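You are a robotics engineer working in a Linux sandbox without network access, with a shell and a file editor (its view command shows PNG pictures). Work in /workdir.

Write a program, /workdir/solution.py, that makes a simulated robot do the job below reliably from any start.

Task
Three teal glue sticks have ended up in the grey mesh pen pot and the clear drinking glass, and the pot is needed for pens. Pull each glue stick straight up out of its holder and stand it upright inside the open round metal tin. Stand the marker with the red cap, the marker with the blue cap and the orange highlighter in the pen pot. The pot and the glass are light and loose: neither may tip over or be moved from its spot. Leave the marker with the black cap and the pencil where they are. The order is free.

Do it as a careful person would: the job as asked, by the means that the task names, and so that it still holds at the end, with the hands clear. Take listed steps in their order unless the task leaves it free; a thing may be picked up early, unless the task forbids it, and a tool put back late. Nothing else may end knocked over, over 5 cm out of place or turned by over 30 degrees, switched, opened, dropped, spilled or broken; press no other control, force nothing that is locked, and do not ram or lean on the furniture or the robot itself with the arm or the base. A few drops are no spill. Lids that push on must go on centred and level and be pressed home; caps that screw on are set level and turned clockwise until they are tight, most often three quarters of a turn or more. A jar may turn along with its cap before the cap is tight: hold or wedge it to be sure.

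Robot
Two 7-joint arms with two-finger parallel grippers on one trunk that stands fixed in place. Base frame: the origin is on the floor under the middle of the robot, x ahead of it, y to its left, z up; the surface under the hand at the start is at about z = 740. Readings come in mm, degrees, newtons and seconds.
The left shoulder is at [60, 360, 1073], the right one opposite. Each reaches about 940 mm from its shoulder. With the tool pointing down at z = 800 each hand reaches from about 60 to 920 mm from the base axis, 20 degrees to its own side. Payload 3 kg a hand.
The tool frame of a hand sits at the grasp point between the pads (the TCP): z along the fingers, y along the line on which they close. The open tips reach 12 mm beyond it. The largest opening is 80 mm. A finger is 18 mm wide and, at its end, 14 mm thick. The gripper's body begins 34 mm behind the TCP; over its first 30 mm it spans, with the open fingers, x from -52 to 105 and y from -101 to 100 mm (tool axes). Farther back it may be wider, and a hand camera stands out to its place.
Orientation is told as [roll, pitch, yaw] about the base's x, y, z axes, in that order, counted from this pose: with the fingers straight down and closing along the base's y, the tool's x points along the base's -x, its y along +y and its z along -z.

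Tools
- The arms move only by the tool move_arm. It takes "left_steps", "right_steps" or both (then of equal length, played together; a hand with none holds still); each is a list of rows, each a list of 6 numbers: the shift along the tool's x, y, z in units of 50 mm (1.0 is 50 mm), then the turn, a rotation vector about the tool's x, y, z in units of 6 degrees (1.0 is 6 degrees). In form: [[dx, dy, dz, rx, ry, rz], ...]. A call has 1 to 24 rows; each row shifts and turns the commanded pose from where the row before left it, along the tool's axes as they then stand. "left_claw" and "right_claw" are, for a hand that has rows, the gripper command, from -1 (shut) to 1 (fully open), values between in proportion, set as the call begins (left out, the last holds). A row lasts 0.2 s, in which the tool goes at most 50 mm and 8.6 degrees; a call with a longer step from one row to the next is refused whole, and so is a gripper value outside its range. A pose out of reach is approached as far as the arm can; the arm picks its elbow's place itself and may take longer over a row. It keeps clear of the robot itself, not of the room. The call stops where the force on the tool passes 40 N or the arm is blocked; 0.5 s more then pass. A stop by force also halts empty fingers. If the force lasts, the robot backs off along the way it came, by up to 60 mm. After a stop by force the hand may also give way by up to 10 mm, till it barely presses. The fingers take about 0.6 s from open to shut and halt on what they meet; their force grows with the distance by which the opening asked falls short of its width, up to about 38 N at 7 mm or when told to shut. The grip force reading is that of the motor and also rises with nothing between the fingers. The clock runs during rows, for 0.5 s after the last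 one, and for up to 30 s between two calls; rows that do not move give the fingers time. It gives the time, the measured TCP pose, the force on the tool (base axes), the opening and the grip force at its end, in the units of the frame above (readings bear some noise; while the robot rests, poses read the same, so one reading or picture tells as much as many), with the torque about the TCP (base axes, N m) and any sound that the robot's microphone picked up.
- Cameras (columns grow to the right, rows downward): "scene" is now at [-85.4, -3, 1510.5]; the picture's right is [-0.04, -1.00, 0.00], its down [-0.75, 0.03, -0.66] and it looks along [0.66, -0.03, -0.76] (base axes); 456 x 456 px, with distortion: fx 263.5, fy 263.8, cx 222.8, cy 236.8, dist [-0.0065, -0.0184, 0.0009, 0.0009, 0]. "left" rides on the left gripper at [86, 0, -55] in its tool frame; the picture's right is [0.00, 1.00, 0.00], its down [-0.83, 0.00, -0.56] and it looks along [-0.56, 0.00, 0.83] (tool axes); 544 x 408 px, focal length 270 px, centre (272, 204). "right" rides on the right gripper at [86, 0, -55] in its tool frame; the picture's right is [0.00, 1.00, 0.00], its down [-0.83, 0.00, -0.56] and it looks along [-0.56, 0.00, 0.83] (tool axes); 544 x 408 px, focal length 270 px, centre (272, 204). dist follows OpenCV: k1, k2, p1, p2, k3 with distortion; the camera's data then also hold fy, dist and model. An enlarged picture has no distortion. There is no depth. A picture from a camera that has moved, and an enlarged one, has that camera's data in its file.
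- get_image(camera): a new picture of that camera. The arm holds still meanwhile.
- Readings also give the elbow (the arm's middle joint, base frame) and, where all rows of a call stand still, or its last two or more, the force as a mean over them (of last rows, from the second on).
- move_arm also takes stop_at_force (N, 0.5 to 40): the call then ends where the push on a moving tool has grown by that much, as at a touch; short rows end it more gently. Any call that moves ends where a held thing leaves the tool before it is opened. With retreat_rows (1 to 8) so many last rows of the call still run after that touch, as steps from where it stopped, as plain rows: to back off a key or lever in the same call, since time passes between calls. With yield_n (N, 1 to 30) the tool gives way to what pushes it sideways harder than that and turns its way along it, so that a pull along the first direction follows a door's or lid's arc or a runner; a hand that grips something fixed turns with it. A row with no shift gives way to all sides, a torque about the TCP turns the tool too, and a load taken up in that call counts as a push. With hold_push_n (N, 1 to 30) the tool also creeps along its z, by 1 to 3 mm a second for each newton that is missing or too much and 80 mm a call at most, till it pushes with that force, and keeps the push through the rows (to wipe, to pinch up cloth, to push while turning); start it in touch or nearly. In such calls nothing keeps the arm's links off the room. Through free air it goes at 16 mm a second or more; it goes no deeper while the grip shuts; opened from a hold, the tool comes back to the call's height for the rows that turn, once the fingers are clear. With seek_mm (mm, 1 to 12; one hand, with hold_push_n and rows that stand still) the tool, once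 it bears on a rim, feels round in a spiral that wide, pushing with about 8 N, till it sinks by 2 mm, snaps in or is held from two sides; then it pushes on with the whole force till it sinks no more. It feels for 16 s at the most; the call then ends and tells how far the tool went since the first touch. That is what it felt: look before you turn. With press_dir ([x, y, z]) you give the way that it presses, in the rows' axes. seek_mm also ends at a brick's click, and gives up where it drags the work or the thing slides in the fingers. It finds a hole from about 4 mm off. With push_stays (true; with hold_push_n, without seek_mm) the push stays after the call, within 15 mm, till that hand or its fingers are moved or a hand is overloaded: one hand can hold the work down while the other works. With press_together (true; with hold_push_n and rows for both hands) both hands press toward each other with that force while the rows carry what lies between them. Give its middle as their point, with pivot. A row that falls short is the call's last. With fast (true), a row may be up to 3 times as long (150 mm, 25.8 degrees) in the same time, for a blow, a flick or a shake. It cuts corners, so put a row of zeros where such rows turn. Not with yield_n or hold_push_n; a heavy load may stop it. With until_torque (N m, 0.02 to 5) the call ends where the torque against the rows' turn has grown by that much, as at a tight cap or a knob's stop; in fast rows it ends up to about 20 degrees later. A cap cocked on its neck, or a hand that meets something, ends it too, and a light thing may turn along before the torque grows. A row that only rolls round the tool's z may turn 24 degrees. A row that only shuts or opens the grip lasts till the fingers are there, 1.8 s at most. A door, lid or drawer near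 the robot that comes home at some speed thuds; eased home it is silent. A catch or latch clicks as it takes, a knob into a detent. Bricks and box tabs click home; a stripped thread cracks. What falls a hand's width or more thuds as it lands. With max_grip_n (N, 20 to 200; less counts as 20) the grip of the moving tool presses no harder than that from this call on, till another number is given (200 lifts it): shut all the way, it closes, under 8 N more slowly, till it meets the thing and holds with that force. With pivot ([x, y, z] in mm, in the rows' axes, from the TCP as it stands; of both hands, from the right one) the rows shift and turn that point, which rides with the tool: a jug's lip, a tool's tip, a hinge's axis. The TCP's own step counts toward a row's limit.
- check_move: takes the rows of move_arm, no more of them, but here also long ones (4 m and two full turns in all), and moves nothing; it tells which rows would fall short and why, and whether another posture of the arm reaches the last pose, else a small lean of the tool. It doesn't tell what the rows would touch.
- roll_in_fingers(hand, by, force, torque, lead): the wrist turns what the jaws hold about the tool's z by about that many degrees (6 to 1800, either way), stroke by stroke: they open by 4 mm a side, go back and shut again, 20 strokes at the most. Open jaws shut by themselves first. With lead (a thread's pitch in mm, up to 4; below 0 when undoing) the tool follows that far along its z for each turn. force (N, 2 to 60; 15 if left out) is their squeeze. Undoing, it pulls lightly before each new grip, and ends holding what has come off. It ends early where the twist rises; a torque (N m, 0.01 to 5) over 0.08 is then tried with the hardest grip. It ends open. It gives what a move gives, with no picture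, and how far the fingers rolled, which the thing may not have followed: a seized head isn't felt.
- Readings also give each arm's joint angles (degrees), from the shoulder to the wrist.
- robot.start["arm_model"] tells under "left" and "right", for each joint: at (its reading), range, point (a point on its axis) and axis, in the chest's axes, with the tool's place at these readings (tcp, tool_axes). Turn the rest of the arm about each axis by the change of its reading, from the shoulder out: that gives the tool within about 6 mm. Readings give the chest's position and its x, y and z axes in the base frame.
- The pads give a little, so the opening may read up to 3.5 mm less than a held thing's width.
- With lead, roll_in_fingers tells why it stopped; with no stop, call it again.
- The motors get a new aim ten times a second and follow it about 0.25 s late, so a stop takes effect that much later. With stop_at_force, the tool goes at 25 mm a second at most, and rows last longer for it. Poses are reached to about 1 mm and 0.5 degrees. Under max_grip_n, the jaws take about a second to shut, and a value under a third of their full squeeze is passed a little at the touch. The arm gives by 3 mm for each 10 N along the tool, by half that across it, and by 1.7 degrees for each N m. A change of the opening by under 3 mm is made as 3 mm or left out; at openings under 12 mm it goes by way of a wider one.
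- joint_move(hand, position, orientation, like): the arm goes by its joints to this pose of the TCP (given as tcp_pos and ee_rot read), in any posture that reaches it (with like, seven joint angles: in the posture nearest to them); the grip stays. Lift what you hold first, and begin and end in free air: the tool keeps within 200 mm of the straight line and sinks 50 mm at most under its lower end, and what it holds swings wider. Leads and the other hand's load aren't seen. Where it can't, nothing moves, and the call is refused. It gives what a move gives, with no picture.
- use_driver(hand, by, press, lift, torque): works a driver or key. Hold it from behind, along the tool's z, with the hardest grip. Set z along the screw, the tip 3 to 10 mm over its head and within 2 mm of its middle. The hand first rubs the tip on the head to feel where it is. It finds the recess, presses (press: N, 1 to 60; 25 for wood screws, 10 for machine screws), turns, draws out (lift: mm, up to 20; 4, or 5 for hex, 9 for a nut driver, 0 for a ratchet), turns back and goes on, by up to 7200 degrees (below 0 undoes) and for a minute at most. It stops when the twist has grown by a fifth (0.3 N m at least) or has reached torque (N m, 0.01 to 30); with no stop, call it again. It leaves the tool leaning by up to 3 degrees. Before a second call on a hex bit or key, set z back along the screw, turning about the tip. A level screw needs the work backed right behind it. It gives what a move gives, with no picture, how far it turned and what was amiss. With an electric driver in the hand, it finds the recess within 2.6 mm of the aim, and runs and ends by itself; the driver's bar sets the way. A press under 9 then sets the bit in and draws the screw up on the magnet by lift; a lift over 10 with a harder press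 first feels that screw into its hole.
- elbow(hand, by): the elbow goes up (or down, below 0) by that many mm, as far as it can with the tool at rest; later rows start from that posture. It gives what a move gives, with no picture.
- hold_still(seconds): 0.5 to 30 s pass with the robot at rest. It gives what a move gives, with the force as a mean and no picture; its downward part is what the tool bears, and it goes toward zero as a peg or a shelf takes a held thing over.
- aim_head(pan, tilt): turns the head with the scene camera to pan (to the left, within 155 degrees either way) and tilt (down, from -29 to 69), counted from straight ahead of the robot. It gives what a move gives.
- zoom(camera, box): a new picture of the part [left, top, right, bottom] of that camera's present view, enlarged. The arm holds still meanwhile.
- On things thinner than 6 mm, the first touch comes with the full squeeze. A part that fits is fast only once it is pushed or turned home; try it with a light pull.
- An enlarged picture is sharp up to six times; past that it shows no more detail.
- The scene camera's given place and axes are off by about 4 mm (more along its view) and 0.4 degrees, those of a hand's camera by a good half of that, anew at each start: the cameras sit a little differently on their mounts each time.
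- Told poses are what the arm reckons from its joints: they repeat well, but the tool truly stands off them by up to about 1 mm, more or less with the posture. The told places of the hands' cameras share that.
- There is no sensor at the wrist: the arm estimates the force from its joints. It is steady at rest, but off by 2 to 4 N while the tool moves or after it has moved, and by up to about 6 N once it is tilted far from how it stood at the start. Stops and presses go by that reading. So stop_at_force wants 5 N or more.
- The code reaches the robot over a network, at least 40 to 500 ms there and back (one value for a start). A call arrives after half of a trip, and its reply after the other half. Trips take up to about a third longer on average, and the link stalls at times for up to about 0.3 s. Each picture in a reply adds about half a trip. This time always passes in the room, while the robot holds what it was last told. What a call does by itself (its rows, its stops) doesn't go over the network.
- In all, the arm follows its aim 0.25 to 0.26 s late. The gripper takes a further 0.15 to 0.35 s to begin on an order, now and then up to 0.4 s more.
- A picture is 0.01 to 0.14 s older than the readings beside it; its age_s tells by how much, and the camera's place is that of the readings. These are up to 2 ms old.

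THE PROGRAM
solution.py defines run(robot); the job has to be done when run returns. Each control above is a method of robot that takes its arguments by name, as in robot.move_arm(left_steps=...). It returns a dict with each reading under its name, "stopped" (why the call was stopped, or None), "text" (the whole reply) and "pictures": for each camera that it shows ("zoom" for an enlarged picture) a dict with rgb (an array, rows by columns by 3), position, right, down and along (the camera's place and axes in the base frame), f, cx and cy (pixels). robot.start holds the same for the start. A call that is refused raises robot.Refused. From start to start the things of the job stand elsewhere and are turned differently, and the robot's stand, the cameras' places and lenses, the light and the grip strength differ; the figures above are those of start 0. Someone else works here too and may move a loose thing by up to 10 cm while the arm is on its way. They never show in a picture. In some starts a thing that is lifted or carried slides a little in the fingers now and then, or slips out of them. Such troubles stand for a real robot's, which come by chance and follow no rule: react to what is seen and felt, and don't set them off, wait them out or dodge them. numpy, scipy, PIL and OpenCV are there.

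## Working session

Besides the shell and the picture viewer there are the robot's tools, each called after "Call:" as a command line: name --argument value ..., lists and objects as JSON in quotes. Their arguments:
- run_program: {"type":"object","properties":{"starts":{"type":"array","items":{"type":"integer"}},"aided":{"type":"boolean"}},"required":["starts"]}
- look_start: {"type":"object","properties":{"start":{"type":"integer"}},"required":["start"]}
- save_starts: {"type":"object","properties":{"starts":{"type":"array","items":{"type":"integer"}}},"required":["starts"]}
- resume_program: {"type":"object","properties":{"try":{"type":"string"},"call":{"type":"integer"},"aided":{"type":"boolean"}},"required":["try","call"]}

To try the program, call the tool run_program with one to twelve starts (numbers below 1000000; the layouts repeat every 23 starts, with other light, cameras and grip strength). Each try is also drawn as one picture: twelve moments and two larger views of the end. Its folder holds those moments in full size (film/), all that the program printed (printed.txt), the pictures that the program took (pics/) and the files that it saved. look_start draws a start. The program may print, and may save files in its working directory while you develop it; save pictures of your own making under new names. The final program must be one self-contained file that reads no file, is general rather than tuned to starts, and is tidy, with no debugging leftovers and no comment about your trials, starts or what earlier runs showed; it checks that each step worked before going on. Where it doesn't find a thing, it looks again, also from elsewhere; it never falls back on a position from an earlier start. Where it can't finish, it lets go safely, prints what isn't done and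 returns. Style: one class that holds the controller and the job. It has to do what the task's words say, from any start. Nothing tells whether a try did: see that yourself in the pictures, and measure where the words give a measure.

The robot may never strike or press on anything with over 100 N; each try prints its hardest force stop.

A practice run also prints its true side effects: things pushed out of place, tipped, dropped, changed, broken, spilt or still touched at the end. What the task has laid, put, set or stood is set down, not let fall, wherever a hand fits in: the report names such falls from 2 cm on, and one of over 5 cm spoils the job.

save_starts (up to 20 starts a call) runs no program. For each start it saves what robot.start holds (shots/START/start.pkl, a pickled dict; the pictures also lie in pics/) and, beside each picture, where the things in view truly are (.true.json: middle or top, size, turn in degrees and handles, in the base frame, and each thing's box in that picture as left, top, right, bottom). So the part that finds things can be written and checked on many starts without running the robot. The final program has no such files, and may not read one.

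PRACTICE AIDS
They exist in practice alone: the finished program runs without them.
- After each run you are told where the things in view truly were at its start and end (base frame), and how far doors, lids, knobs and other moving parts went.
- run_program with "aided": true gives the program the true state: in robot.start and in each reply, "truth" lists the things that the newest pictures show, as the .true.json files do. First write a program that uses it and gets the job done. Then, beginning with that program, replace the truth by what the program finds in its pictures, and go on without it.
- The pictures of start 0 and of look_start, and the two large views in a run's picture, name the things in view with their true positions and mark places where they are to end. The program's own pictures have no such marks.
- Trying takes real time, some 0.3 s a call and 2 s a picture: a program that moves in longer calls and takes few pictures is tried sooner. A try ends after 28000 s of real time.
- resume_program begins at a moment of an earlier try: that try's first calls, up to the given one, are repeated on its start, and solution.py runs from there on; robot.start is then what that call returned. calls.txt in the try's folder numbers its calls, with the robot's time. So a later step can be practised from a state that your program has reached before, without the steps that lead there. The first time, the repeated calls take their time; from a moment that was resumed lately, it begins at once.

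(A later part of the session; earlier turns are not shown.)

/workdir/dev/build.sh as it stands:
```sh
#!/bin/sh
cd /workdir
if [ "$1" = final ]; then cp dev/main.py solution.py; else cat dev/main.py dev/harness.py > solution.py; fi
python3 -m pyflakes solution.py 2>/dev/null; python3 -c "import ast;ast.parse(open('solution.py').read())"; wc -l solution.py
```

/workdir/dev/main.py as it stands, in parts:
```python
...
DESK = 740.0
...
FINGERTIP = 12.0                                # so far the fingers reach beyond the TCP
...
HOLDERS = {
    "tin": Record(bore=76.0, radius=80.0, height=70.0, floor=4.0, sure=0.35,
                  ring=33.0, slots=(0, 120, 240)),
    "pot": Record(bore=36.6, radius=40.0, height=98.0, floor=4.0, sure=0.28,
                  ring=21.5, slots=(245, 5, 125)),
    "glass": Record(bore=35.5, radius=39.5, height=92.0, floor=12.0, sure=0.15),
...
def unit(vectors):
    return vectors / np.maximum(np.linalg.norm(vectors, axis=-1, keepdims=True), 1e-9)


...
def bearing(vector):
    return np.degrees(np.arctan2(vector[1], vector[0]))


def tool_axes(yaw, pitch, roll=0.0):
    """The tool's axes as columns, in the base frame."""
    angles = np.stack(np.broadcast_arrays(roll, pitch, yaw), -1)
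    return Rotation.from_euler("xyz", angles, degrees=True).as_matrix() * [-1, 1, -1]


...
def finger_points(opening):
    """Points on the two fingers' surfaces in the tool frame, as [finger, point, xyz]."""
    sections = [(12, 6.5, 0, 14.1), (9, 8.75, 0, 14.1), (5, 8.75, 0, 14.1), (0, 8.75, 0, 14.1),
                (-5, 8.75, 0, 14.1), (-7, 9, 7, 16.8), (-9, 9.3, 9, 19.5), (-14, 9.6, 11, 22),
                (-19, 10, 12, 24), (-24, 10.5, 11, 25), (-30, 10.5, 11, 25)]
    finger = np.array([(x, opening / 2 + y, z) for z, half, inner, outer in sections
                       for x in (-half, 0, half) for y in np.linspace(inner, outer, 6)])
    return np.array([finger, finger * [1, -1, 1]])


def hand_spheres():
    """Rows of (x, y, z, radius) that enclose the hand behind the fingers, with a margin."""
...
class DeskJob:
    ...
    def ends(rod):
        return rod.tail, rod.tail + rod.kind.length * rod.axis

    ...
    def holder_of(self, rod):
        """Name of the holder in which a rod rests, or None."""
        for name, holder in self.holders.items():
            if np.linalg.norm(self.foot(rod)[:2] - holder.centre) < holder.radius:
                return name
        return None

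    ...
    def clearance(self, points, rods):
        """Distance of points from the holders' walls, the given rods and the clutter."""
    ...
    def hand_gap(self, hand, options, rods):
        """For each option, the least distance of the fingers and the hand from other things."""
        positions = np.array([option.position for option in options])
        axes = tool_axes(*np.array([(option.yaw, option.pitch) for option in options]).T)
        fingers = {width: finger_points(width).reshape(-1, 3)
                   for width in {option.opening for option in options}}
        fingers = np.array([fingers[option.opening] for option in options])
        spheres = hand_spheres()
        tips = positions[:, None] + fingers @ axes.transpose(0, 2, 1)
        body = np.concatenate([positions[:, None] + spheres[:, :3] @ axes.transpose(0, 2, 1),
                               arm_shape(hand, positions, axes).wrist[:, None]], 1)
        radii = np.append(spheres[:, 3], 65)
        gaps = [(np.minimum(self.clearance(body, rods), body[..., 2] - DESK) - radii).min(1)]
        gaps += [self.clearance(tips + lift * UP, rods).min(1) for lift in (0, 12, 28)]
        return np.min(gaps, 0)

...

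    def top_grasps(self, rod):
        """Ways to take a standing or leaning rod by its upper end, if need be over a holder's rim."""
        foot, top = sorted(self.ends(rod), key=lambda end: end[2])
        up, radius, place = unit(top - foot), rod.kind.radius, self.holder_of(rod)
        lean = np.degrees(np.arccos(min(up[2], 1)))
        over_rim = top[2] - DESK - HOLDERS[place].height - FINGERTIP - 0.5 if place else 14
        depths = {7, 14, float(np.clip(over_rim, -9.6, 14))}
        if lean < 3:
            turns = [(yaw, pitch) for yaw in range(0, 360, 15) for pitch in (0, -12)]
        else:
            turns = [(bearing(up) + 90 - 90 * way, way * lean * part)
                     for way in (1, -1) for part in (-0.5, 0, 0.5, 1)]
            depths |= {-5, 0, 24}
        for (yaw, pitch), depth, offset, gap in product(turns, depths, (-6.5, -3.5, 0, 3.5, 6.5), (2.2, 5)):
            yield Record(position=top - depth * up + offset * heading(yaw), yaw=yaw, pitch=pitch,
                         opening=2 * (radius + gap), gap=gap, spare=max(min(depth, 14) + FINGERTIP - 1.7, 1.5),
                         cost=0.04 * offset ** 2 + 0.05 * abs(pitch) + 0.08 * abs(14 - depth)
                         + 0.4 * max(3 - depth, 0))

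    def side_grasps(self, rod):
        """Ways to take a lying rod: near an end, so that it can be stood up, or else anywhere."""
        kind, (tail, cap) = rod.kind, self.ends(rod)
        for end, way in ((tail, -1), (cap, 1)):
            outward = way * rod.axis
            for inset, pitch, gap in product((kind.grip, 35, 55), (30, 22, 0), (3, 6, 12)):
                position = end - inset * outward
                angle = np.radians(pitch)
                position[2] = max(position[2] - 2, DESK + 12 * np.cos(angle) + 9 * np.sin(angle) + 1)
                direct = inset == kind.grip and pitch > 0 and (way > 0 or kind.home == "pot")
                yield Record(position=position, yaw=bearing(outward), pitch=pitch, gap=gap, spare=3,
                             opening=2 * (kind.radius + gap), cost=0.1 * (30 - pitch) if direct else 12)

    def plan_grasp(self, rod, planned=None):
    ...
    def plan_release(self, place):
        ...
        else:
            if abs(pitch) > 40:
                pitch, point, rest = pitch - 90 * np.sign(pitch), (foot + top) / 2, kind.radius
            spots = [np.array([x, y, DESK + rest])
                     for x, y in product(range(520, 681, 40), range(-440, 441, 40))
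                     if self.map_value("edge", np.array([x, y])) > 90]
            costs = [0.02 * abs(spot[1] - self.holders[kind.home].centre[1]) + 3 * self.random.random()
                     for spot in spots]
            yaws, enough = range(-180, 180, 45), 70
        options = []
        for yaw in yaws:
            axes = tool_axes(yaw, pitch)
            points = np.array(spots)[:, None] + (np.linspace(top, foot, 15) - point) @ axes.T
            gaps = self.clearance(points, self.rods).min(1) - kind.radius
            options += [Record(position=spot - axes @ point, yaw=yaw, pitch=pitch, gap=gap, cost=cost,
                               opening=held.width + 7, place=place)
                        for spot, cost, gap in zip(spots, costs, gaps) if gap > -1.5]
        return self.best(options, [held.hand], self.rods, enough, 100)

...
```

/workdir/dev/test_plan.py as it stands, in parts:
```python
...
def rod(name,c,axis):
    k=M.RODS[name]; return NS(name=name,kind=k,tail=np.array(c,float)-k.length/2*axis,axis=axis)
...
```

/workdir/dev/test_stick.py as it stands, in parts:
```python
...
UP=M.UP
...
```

```bash
cd /workdir/dev; python3 - <<'E'
s=open('main.py').read()
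def rep(a,b):
    global s
    assert s.count(a)==1,(s.count(a),a)
    s=s.replace(a,b)
i=s.index('    def top_grasps'); j=s.index('    def side_grasps')
s=s[:i]+'''    def top_grasps(self, rod):
        """Ways to take a standing or leaning rod by its upper end, if need be over a holder's rim.

        The fingertips reach down the rod by the overlap; it passes their middle by the offset.
        """
        foot, top = sorted(self.ends(rod), key=lambda end: end[2])
        up, radius, place = unit(top - foot), rod.kind.radius, self.holder_of(rod)
        lean, overlaps = np.degrees(np.arccos(min(up[2], 1))), [19, 26]
        if place:
            overlaps.append(np.clip(top[2] - DESK - HOLDERS[place].height - 0.5, 2.4, 22))
        if lean < 3:
            turns = [(yaw, pitch) for yaw in range(0, 360, 15) for pitch in (0, -12)]
        else:
            turns = [(bearing(up) + 90 - 90 * way, way * lean * part)
                     for way in (1, -1) for part in (-0.8, -0.4, 0, 0.5, 1)]
            overlaps += [7, 12, 16, 22, 29, 36]
        for yaw, pitch in turns:
            axes = tool_axes(yaw, pitch)
            for overlap, offset, gap in product(overlaps, np.linspace(-6.6, 6.6, 7), (2.2, 5)):
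                yield Record(position=top - (overlap - 3) * up - axes @ [offset, 0, FINGERTIP - 3],
                             yaw=yaw, pitch=pitch, width=2 * radius, gap=gap, opening=2 * (radius + gap),
                             spare=max(overlap - 1.7, 1.5),
                             cost=0.03 * offset ** 2 + 0.05 * abs(pitch) + 0.08 * abs(26 - overlap)
                             + 0.4 * max(15 - overlap, 0))

'''+s[j:]
rep('''                yield Record(position=position, yaw=bearing(outward), pitch=pitch, gap=gap, spare=3,
                             opening=2 * (kind.radius + gap), cost=0.1 * (30 - pitch) if direct else 12)
''','''                yield Record(position=position, yaw=bearing(outward), pitch=pitch, width=2 * kind.radius,
                             gap=gap, opening=2 * (kind.radius + gap), spare=3,
                             cost=0.1 * (30 - pitch) if direct else 12)
''')
rep('''                               opening=held.width + 7, place=place)''','''                               width=held.width, opening=held.width + 7, place=place)''')
rep('''        fingers = {width: finger_points(width).reshape(-1, 3)
                   for width in {option.opening for option in options}}
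        fingers = np.array([fingers[option.opening] for option in options])
        spheres = hand_spheres()
        tips = positions[:, None] + fingers @ axes.transpose(0, 2, 1)
''','''        shut, opened = (positions[:, None] + finger_points(widths).reshape(len(options), -1, 3)
                        @ axes.transpose(0, 2, 1)
                        for widths in np.array([(option.width, option.opening) for option in options]).T)
        spheres = hand_spheres()
''')
rep('''        gaps += [self.clearance(tips + lift * UP, rods).min(1) for lift in (0, 12, 28)]
''','''        gaps += [self.clearance(points, rods).min(1)
                 for points in (shut, opened, opened + 12 * UP, opened + 28 * UP)]
''')
rep('''    finger = np.array([(x, opening / 2 + y, z) for z, half, inner, outer in sections
                       for x in (-half, 0, half) for y in np.linspace(inner, outer, 6)])
    return np.array([finger, finger * [1, -1, 1]])
''','''    finger = np.array([(x, y, z) for z, half, inner, outer in sections
                       for x in (-half, 0, half) for y in np.linspace(inner, outer, 6)])
    finger = finger + np.multiply.outer(opening, [[0, 0.5, 0]])
    return np.stack([finger, finger * [1, -1, 1]], -3)
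''')
rep('''    """Points on the two fingers' surfaces in the tool frame, as [finger, point, xyz]."""''','''    """Points on the fingers at one opening or several, as [..., finger, point, xyz] in the tool frame."""''')
rep('''            yaws, enough = range(-180, 180, 45), 70
''','''            yaws, enough = range(-180, 180, 45), 110
''')
open('main.py','w').write(s)
E
python3 test_stick.py | grep -v "^  r\|glass r" | cut -c1-230; python3 test_stick.py | grep "^  r\|glass r" | head -26
```

```text
layout 0 [740. -50.]
  lean pot 15 10 r y10 p-6 gap0.3 c2.6 L653 b46 t16 [-12.2  -2.2 -10.1] top 841 -> r y150 p-21 gap14.4 c1.2 L639 b68 t-149
  lean pot 15 100 r y100 p0 gap0.2 c2.8 L664 b54 t-74 [  2.  -11.3  -9.4] top 841 -> r y150 p-15 gap14.8 c1.2 L620 b60 t-147
  lean pot 15 190 r y10 p-0 gap0.2 c2.3 L647 b51 t15 [11.3  2.  -9.4] top 841 -> r y10 p15 gap18.6 c0.6 L635 b66 t2
  lean pot 20 10 r y10 p-8 gap0.4 c3.0 L646 b42 t17 [-13.1  -2.3  -7. ] top 839 -> r y140 p-28 gap14.1 c1.2 L648 b74 t-144
  lean pot 20 100 r y100 p-16 gap1.0 c3.4 L653 b50 t-91 [  2.7 -15.1 -11. ] top 839 -> r y80 p-36 gap13.8 c1.4 L547 b42 t-122
  lean pot 20 190 r y10 p-0 gap0.4 c2.6 L647 b52 t15 [11.9  2.1 -6. ] top 839 -> r y-10 p20 gap19.7 c0.7 L649 b72 t17
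  lean pot 26 10 r y10 p0 gap0.1 c3.0 L672 b56 t14 [-13.4  -2.4  -5.4] top 836 -> r y140 p-26 gap14.3 c1.2 L642 b71 t-143
  lean pot 26 100 r y100 p0 gap0.1 c3.0 L663 b54 t-75 [  2.4 -13.4  -5.4] top 836 -> r y140 p-26 gap14.3 c1.2 L642 b71 t-143
  lean pot 26 190 r y10 p-0 gap0.1 c2.6 L648 b52 t15 [13.4  2.4 -5.4] top 836 -> r y-40 p26 gap14.3 c0.8 L642 b71 t37
  lean pot 32 10 l y10 p-13 gap0.2 c4.3 L684 b48 t49 [-15.1  -2.7  -3.7] top 833 -> l y-80 p-45 gap14.1 c3.8 L677 b31 t-92
  lean pot 32 100 r y100 p-13 gap0.2 c3.7 L654 b50 t-87 [  2.7 -15.1  -3.7] top 833 -> r y70 p-45 gap14.6 c1.4 L537 b41 t-129
  lean pot 32 190 r y10 p13 gap0.2 c4.5 L695 b75 t13 [15.1  2.7 -3.7] top 833 -> r y90 p45 gap14.1 c0.9 L634 b74 t-45
  lean glass 15 10 r y10 p0 gap5.0 c3.0 L604 b47 t-13 [-2.3 -0.4  0.3] top 849 -> r y100 p-15 gap21.5 c0.9 L573 b44 t-107
  lean glass 15 100 r y-80 p-0 gap5.0 c3.2 L579 b44 t78 [ 0.4 -2.3  0.3] top 849 -> r y10 p15 gap29.3 c0.6 L628 b66 t2
  lean glass 15 190 r y10 p-0 gap5.0 c3.0 L562 b42 t-14 [2.3 0.4 0.3] top 849 -> r y10 p15 gap29.3 c0.6 L628 b66 t2
  lean glass 20 10 r y10 p0 gap3.8 c3.0 L604 b47 t-13 [-3.  -0.5  0.5] top 847 -> r y90 p-20 gap21.3 c0.9 L565 b42 t-105
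  lean glass 20 100 r y-80 p-0 gap3.8 c3.2 L579 b43 t78 [ 0.5 -3.   0.5] top 847 -> r y10 p20 gap29.0 c0.7 L649 b74 t2
  lean glass 20 190 r y10 p-0 gap3.8 c3.0 L563 b42 t-14 [3.  0.5 0.5] top 847 -> r y10 p20 gap29.0 c0.7 L649 b74 t2
  lean glass 26 10 r y10 p0 gap1.9 c1.5 L593 b43 t-13 [-15.6  -2.7 -14.4] top 844 -> r y130 p-26 gap18.6 c1.6 L620 b64 t-138
  lean glass 26 100 r y-80 p-0 gap1.9 c1.7 L582 b42 t77 [  2.7 -15.6 -14.4] top 844 -> r y-20 p26 gap15.5 c1.0 L663 b78 t23
  lean glass 26 190 r y10 p-0 gap1.9 c1.5 L576 b41 t-14 [ 15.6   2.7 -14.4] top 844 -> r y-20 p26 gap15.5 c1.0 L663 b78 t23
  lean glass 32 10 r y10 p0 gap2.0 c1.2 L593 b43 t-13 [-16.3  -2.9 -10.5] top 841 -> r y130 p-32 gap19.0 c1.6 L634 b71 t-139
  lean glass 32 100 r y-80 p-0 gap2.0 c1.5 L582 b42 t77 [  2.9 -16.3 -10.5] top 841 -> r y110 p32 gap14.7 c0.9 L577 b49 t-58
  lean glass 32 190 r y10 p-0 gap2.0 c1.3 L576 b41 t-14 [ 16.3   2.9 -10.5] top 841 -> r y110 p32 gap14.7 c0.9 L577 b49 t-58
  lying 0 (560, -50)  | r y-0 p22 gap12.0 c12.7 L576 b56 t20 lay | r y45 p30 gap12.0 c0.7 L628 b73 t-6 -> r y120 p-60 gap14.0 c1.6 L672 b93 t-138
  lying 0 (600, 100)  | l y-0 p30 gap12.0 c0.8 L657 b76 t16 -> l y-90 p-60 gap14.0 c4.1 L662 b43 t-121
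  lying 0 (560, -330)  | NONE
  lying 45 (560, -50)  | r y45 p22 gap3.2 c1.5 L625 b64 t-8 -> r y120 p-68 gap1.9 c2.0 L686 b101 t-137
  lying 45 (600, 100)  | l y45 p30 gap12.0 c0.8 L590 b56 t39 -> l y-90 p-60 gap14.0 c4.1 L662 b43 t-121
  lying 45 (560, -330)  | r y-135 p30 gap12.0 c15.5 L405 b22 t26 lay | r y90 p30 gap10.6 c12.7 L496 b48 t-30 lay | r y90 p22 gap12.0 c12.8 L540 b46 t-37 lay | r y-0 p22 gap12.0 c12.5 L460 b44 t-2 lay
  lying 90 (560, -50)  | r y90 p30 gap12.0 c0.8 L603 b62 t-33 -> r y120 p-60 gap14.0 c1.6 L673 b93 t-138
  lying 90 (600, 100)  | l y90 p30 gap12.0 c2.2 L507 b31 t50 -> l y-90 p-60 gap14.0 c4.1 L662 b43 t-121
  lying 90 (560, -330)  | r y-90 p30 gap12.0 c13.3 L460 b38 t35 lay | r y90 p22 gap12.0 c12.7 L510 b43 t-33 lay | r y90 p22 gap12.0 c12.7 L509 b43 t-33 lay | r y135 p30 gap12.0 c1.3 L525 b38 t-48 -> r y120 p-60 gap14.0 c1.6 L672 b
  lying 135 (560, -50)  | r y135 p30 gap12.0 c1.4 L519 b38 t-47 -> r y120 p-60 gap14.0 c1.6 L673 b93 t-138
  lying 135 (600, 100)  | r y135 p30 gap12.0 c1.0 L643 b53 t-59 -> r y120 p-60 gap14.0 c1.6 L673 b93 t-138
  lying 135 (560, -330)  | NONE
  lying 180 (560, -50)  | l y-180 p30 gap12.0 c3.8 L511 b19 t-52 -> l y-90 p-60 gap14.0 c4.1 L662 b43 t-121
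  lying 180 (600, 100)  | r y180 p30 gap12.0 c3.6 L565 b21 t-71 -> r y120 p-60 gap14.0 c1.6 L673 b93 t-138
  lying 180 (560, -330)  | NONE
  lying 225 (560, -50)  | l y-135 p30 gap12.0 c0.9 L584 b46 t-53 -> l y-90 p-60 gap14.0 c4.1 L662 b43 t-121
  lying 225 (600, 100)  | l y-135 p30 gap12.0 c1.8 L518 b35 t-50 -> l y-90 p-60 gap14.0 c4.1 L662 b43 t-121
  lying 225 (560, -330)  | r y-135 p30 gap12.0 c3.5 L404 b22 t26 -> r y120 p-60 gap14.0 c1.6 L673 b93 t-138
  lying 270 (560, -50)  | l y-90 p22 gap5.9 c1.6 L648 b63 t-34 -> l y-90 p-68 gap1.9 c4.0 L668 b48 t-128
  lying 270 (600, 100)  | l y-90 p30 gap12.0 c0.8 L602 b60 t-36 -> l y-90 p-60 gap14.0 c4.1 L662 b43 t-121
  lying 270 (560, -330)  | r y-90 p30 gap12.0 c1.3 L460 b38 t35 -> r y120 p-60 gap14.0 c1.6 L673 b93 t-138
  lying 315 (560, -50)  | r y-45 p22 gap3.2 c1.6 L554 b44 t45 -> r y120 p-68 gap1.9 c2.0 L686 b101 t-137
  lying 315 (600, 100)  | l y-45 p30 gap12.0 c0.9 L663 b78 t-12 -> l y-90 p-60 gap14.0 c4.1 L662 b43 t-121
  lying 315 (560, -330)  | NONE
layout 3 [640.   0.]
layout 10 [690.   0.]
  r 15 0 r y0 p0 gap2.1 c2.3 L670 b56 t24 (array([-4.4,  0. , -7. ]), 29.0, 17.3) 0.8
  r 15 200 r y15 p0 gap2.2 c2.6 L652 b52 t10 (array([ 6.4,  1.7, -7. ]), 29.0, 17.3) 1.3
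  r 17 0 r y-0 p0 gap2.2 c3.0 L670 b56 t24 (array([-6.6,  0. , -7. ]), 29.0, 17.3) 0.8
  r 17 200 r y15 p0 gap1.0 c2.6 L650 b52 t10 (array([ 6.4,  1.7, -7. ]), 29.0, 17.3) 1.3
  r 19 0 r y0 p0 gap1.0 c3.0 L671 b56 t24 (array([-6.6,  0. , -7. ]), 29.0, 17.3) 0.8
  r 19 200 r y30 p0 gap0.5 c7.5 L641 b52 t-5 (array([0. , 0. , 9.5]), 29.0, 1.5) 1.3
  r 21 0 r y-0 p-12 gap1.5 c8.7 L639 b39 t30 (array([-4. ,  0. ,  8.8]), 29.0, 1.5) 0.8
  r 21 200 r y30 p0 gap0.5 c7.5 L639 b52 t-5 (array([0. , 0. , 9.5]), 29.0, 1.5) 1.3
  r 24 0 r y0 p-12 gap1.0 c8.6 L645 b40 t30 (array([0.3, 0. , 9.8]), 29.0, 1.5) 0.7
  r 24 200 r y30 p0 gap0.5 c7.5 L636 b51 t-5 (array([0. , 0. , 9.5]), 29.0, 1.5) 1.2
  glass r 0 r y0 p0 gap2.9 c0.6 L584 b43 t-3 (array([  0.,   0., -14.]), 34.6, 24.3)
  glass r 15 r y75 p-12 gap1.9 c2.3 L582 b42 t-92 (array([-0.5, -1.8, -4.7]), 29.0, np.float64(14.8))
  glass r 23 r y0 p0 gap0.5 c1.4 L591 b45 t-2 (array([ 0. ,  0. , -4.5]), 29.0, np.float64(14.8))
  r 15 0 l y-0 p0 gap2.1 c1.9 L605 b45 t31 (array([-4.4,  0. , -7. ]), 29.0, 17.3) 1.3
  r 15 200 r y15 p0 gap2.2 c2.5 L587 b43 t17 (array([ 6.4,  1.7, -7. ]), 29.0, 17.3) 1.4
  r 17 0 l y0 p0 gap2.2 c2.6 L604 b45 t31 (array([-6.6,  0. , -7. ]), 29.0, 17.3) 1.4
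  r 17 200 r y15 p0 gap1.0 c2.5 L585 b43 t17 (array([ 6.4,  1.7, -7. ]), 29.0, 17.3) 1.4
  r 19 0 l y0 p0 gap1.0 c2.6 L606 b46 t31 (array([-6.6,  0. , -7. ]), 29.0, 17.3) 1.4
  r 19 200 r y30 p0 gap0.5 c7.5 L576 b43 t2 (array([0. , 0. , 9.5]), 29.0, 1.5) 1.4
  r 21 0 l y-30 p0 gap0.5 c7.5 L613 b48 t1 (array([0. , 0. , 9.5]), 29.0, 1.5) 1.4
  r 21 200 r y30 p0 gap0.5 c7.5 L574 b43 t2 (array([0. , 0. , 9.5]), 29.0, 1.5) 1.4
  r 24 0 l y-30 p0 gap0.5 c7.5 L615 b48 t1 (array([0. , 0. , 9.5]), 29.0, 1.5) 1.4
  r 24 200 r y30 p0 gap0.5 c7.5 L571 b43 t2 (array([0. , 0. , 9.5]), 29.0, 1.5) 1.4
  glass r 0 r y-0 p0 gap2.9 c1.7 L483 b32 t1 (array([  0.,   0., -14.]), 34.6, 24.3)
  glass r 15 r y75 p-12 gap1.9 c3.4 L480 b31 t-94 (array([-0.5, -1.8, -4.7]), 29.0, np.float64(14.8))
  glass r 23 r y-0 p0 gap0.5 c2.2 L491 b34 t3 (array([ 0. ,  0. , -4.5]), 29.0, np.float64(14.8))
```

```bash
cd /workdir/dev; python3 - <<'E'
s=open('main.py').read()
def rep(a,b):
    global s
    assert s.count(a)==1,(s.count(a),a)
    s=s.replace(a,b)
rep('''            options += [Record(position=spot - axes @ point, yaw=yaw, pitch=pitch, gap=gap, cost=cost,
                               width=held.width, opening=held.width + 7, place=place)
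''','''            ahead = 0 if place else 8 * axes[0] @ held.axis   # a cap that points ahead is easily taken
            options += [Record(position=spot - axes @ point, yaw=yaw, pitch=pitch, gap=gap, place=place,
                               cost=cost - ahead, width=held.width, opening=held.width + 7)
''')
open('main.py','w').write(s)
E
python3 test_stick.py | grep "lying.*lay" | cut -c1-250;  python3 test_plan.py > /tmp/plan.txt; tail -1 /tmp/plan.txt; grep NONE /tmp/plan.txt; ./build.sh
```

```text
  lying 0 (560, -50)  | r y-0 p22 gap12.0 c12.7 L576 b56 t20 lay | r y0 p30 gap12.0 c0.7 L610 b68 t20 -> r y120 p-60 gap14.0 c1.6 L672 b93 t-138
  lying 45 (560, -330)  | r y-135 p30 gap12.0 c15.5 L405 b22 t26 lay | l y-45 p0 gap12.0 c12.7 L630 b42 t3 lay | r y-45 p22 gap10.2 c1.9 L508 b40 t41 -> r y120 p-68 gap1.9 c2.0 L686 b101 t-137
  lying 90 (560, -330)  | r y-90 p30 gap12.0 c13.3 L460 b38 t35 lay | l y-225 p0 gap12.0 c13.3 L643 b44 t-172 lay | r y0 p22 gap12.0 c12.6 L528 b50 t18 lay | r y-0 p30 gap12.0 c0.7 L610 b68 t20 -> r y120 p-60 gap14.0 c1.6 L672 b93 t-138
[2.5 5.9 6.4 6.4] [0.9 0.9 1.7 3.4]
   red [598. -21.] az-123: l y-123 p0 gap6.3 c13.8 L583 b35 t-87  ->  NONE lay [609.  -9. 753.] l y-45 p0 gap41.7 c-3.1 L584 b35 t-11 again r y135 p30 gap12.0 c0.9 L575 b43 t-54  ->  r y70 p-60 gap6.4 c0.8 L579 b44 t-134
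   red [694. 189.] az151: l y-209 p0 gap12.0 c14.5 L568 b33 t166  ->  NONE lay [692. 320. 753.] l y-0 p0 gap41.7 c0.2 L557 b31 t4 again l y-0 p22 gap12.0 c1.9 L672 b73 t3  ->  l y-70 p-68 gap6.4 c0.7 L547 b50 t-146
   red [618.  76.] az-176: l y4 p22 gap12.0 c12.7 L630 b63 t21  ->  NONE lay [511. -49. 755.] l y-135 p22 gap34.7 c-3.0 L544 b37 t-57 again r y45 p30 gap12.0 c0.7 L641 b75 t-6  ->  r y110 p-60 gap7.4 c1.9 L674 b80 t-126
1316 solution.py
```

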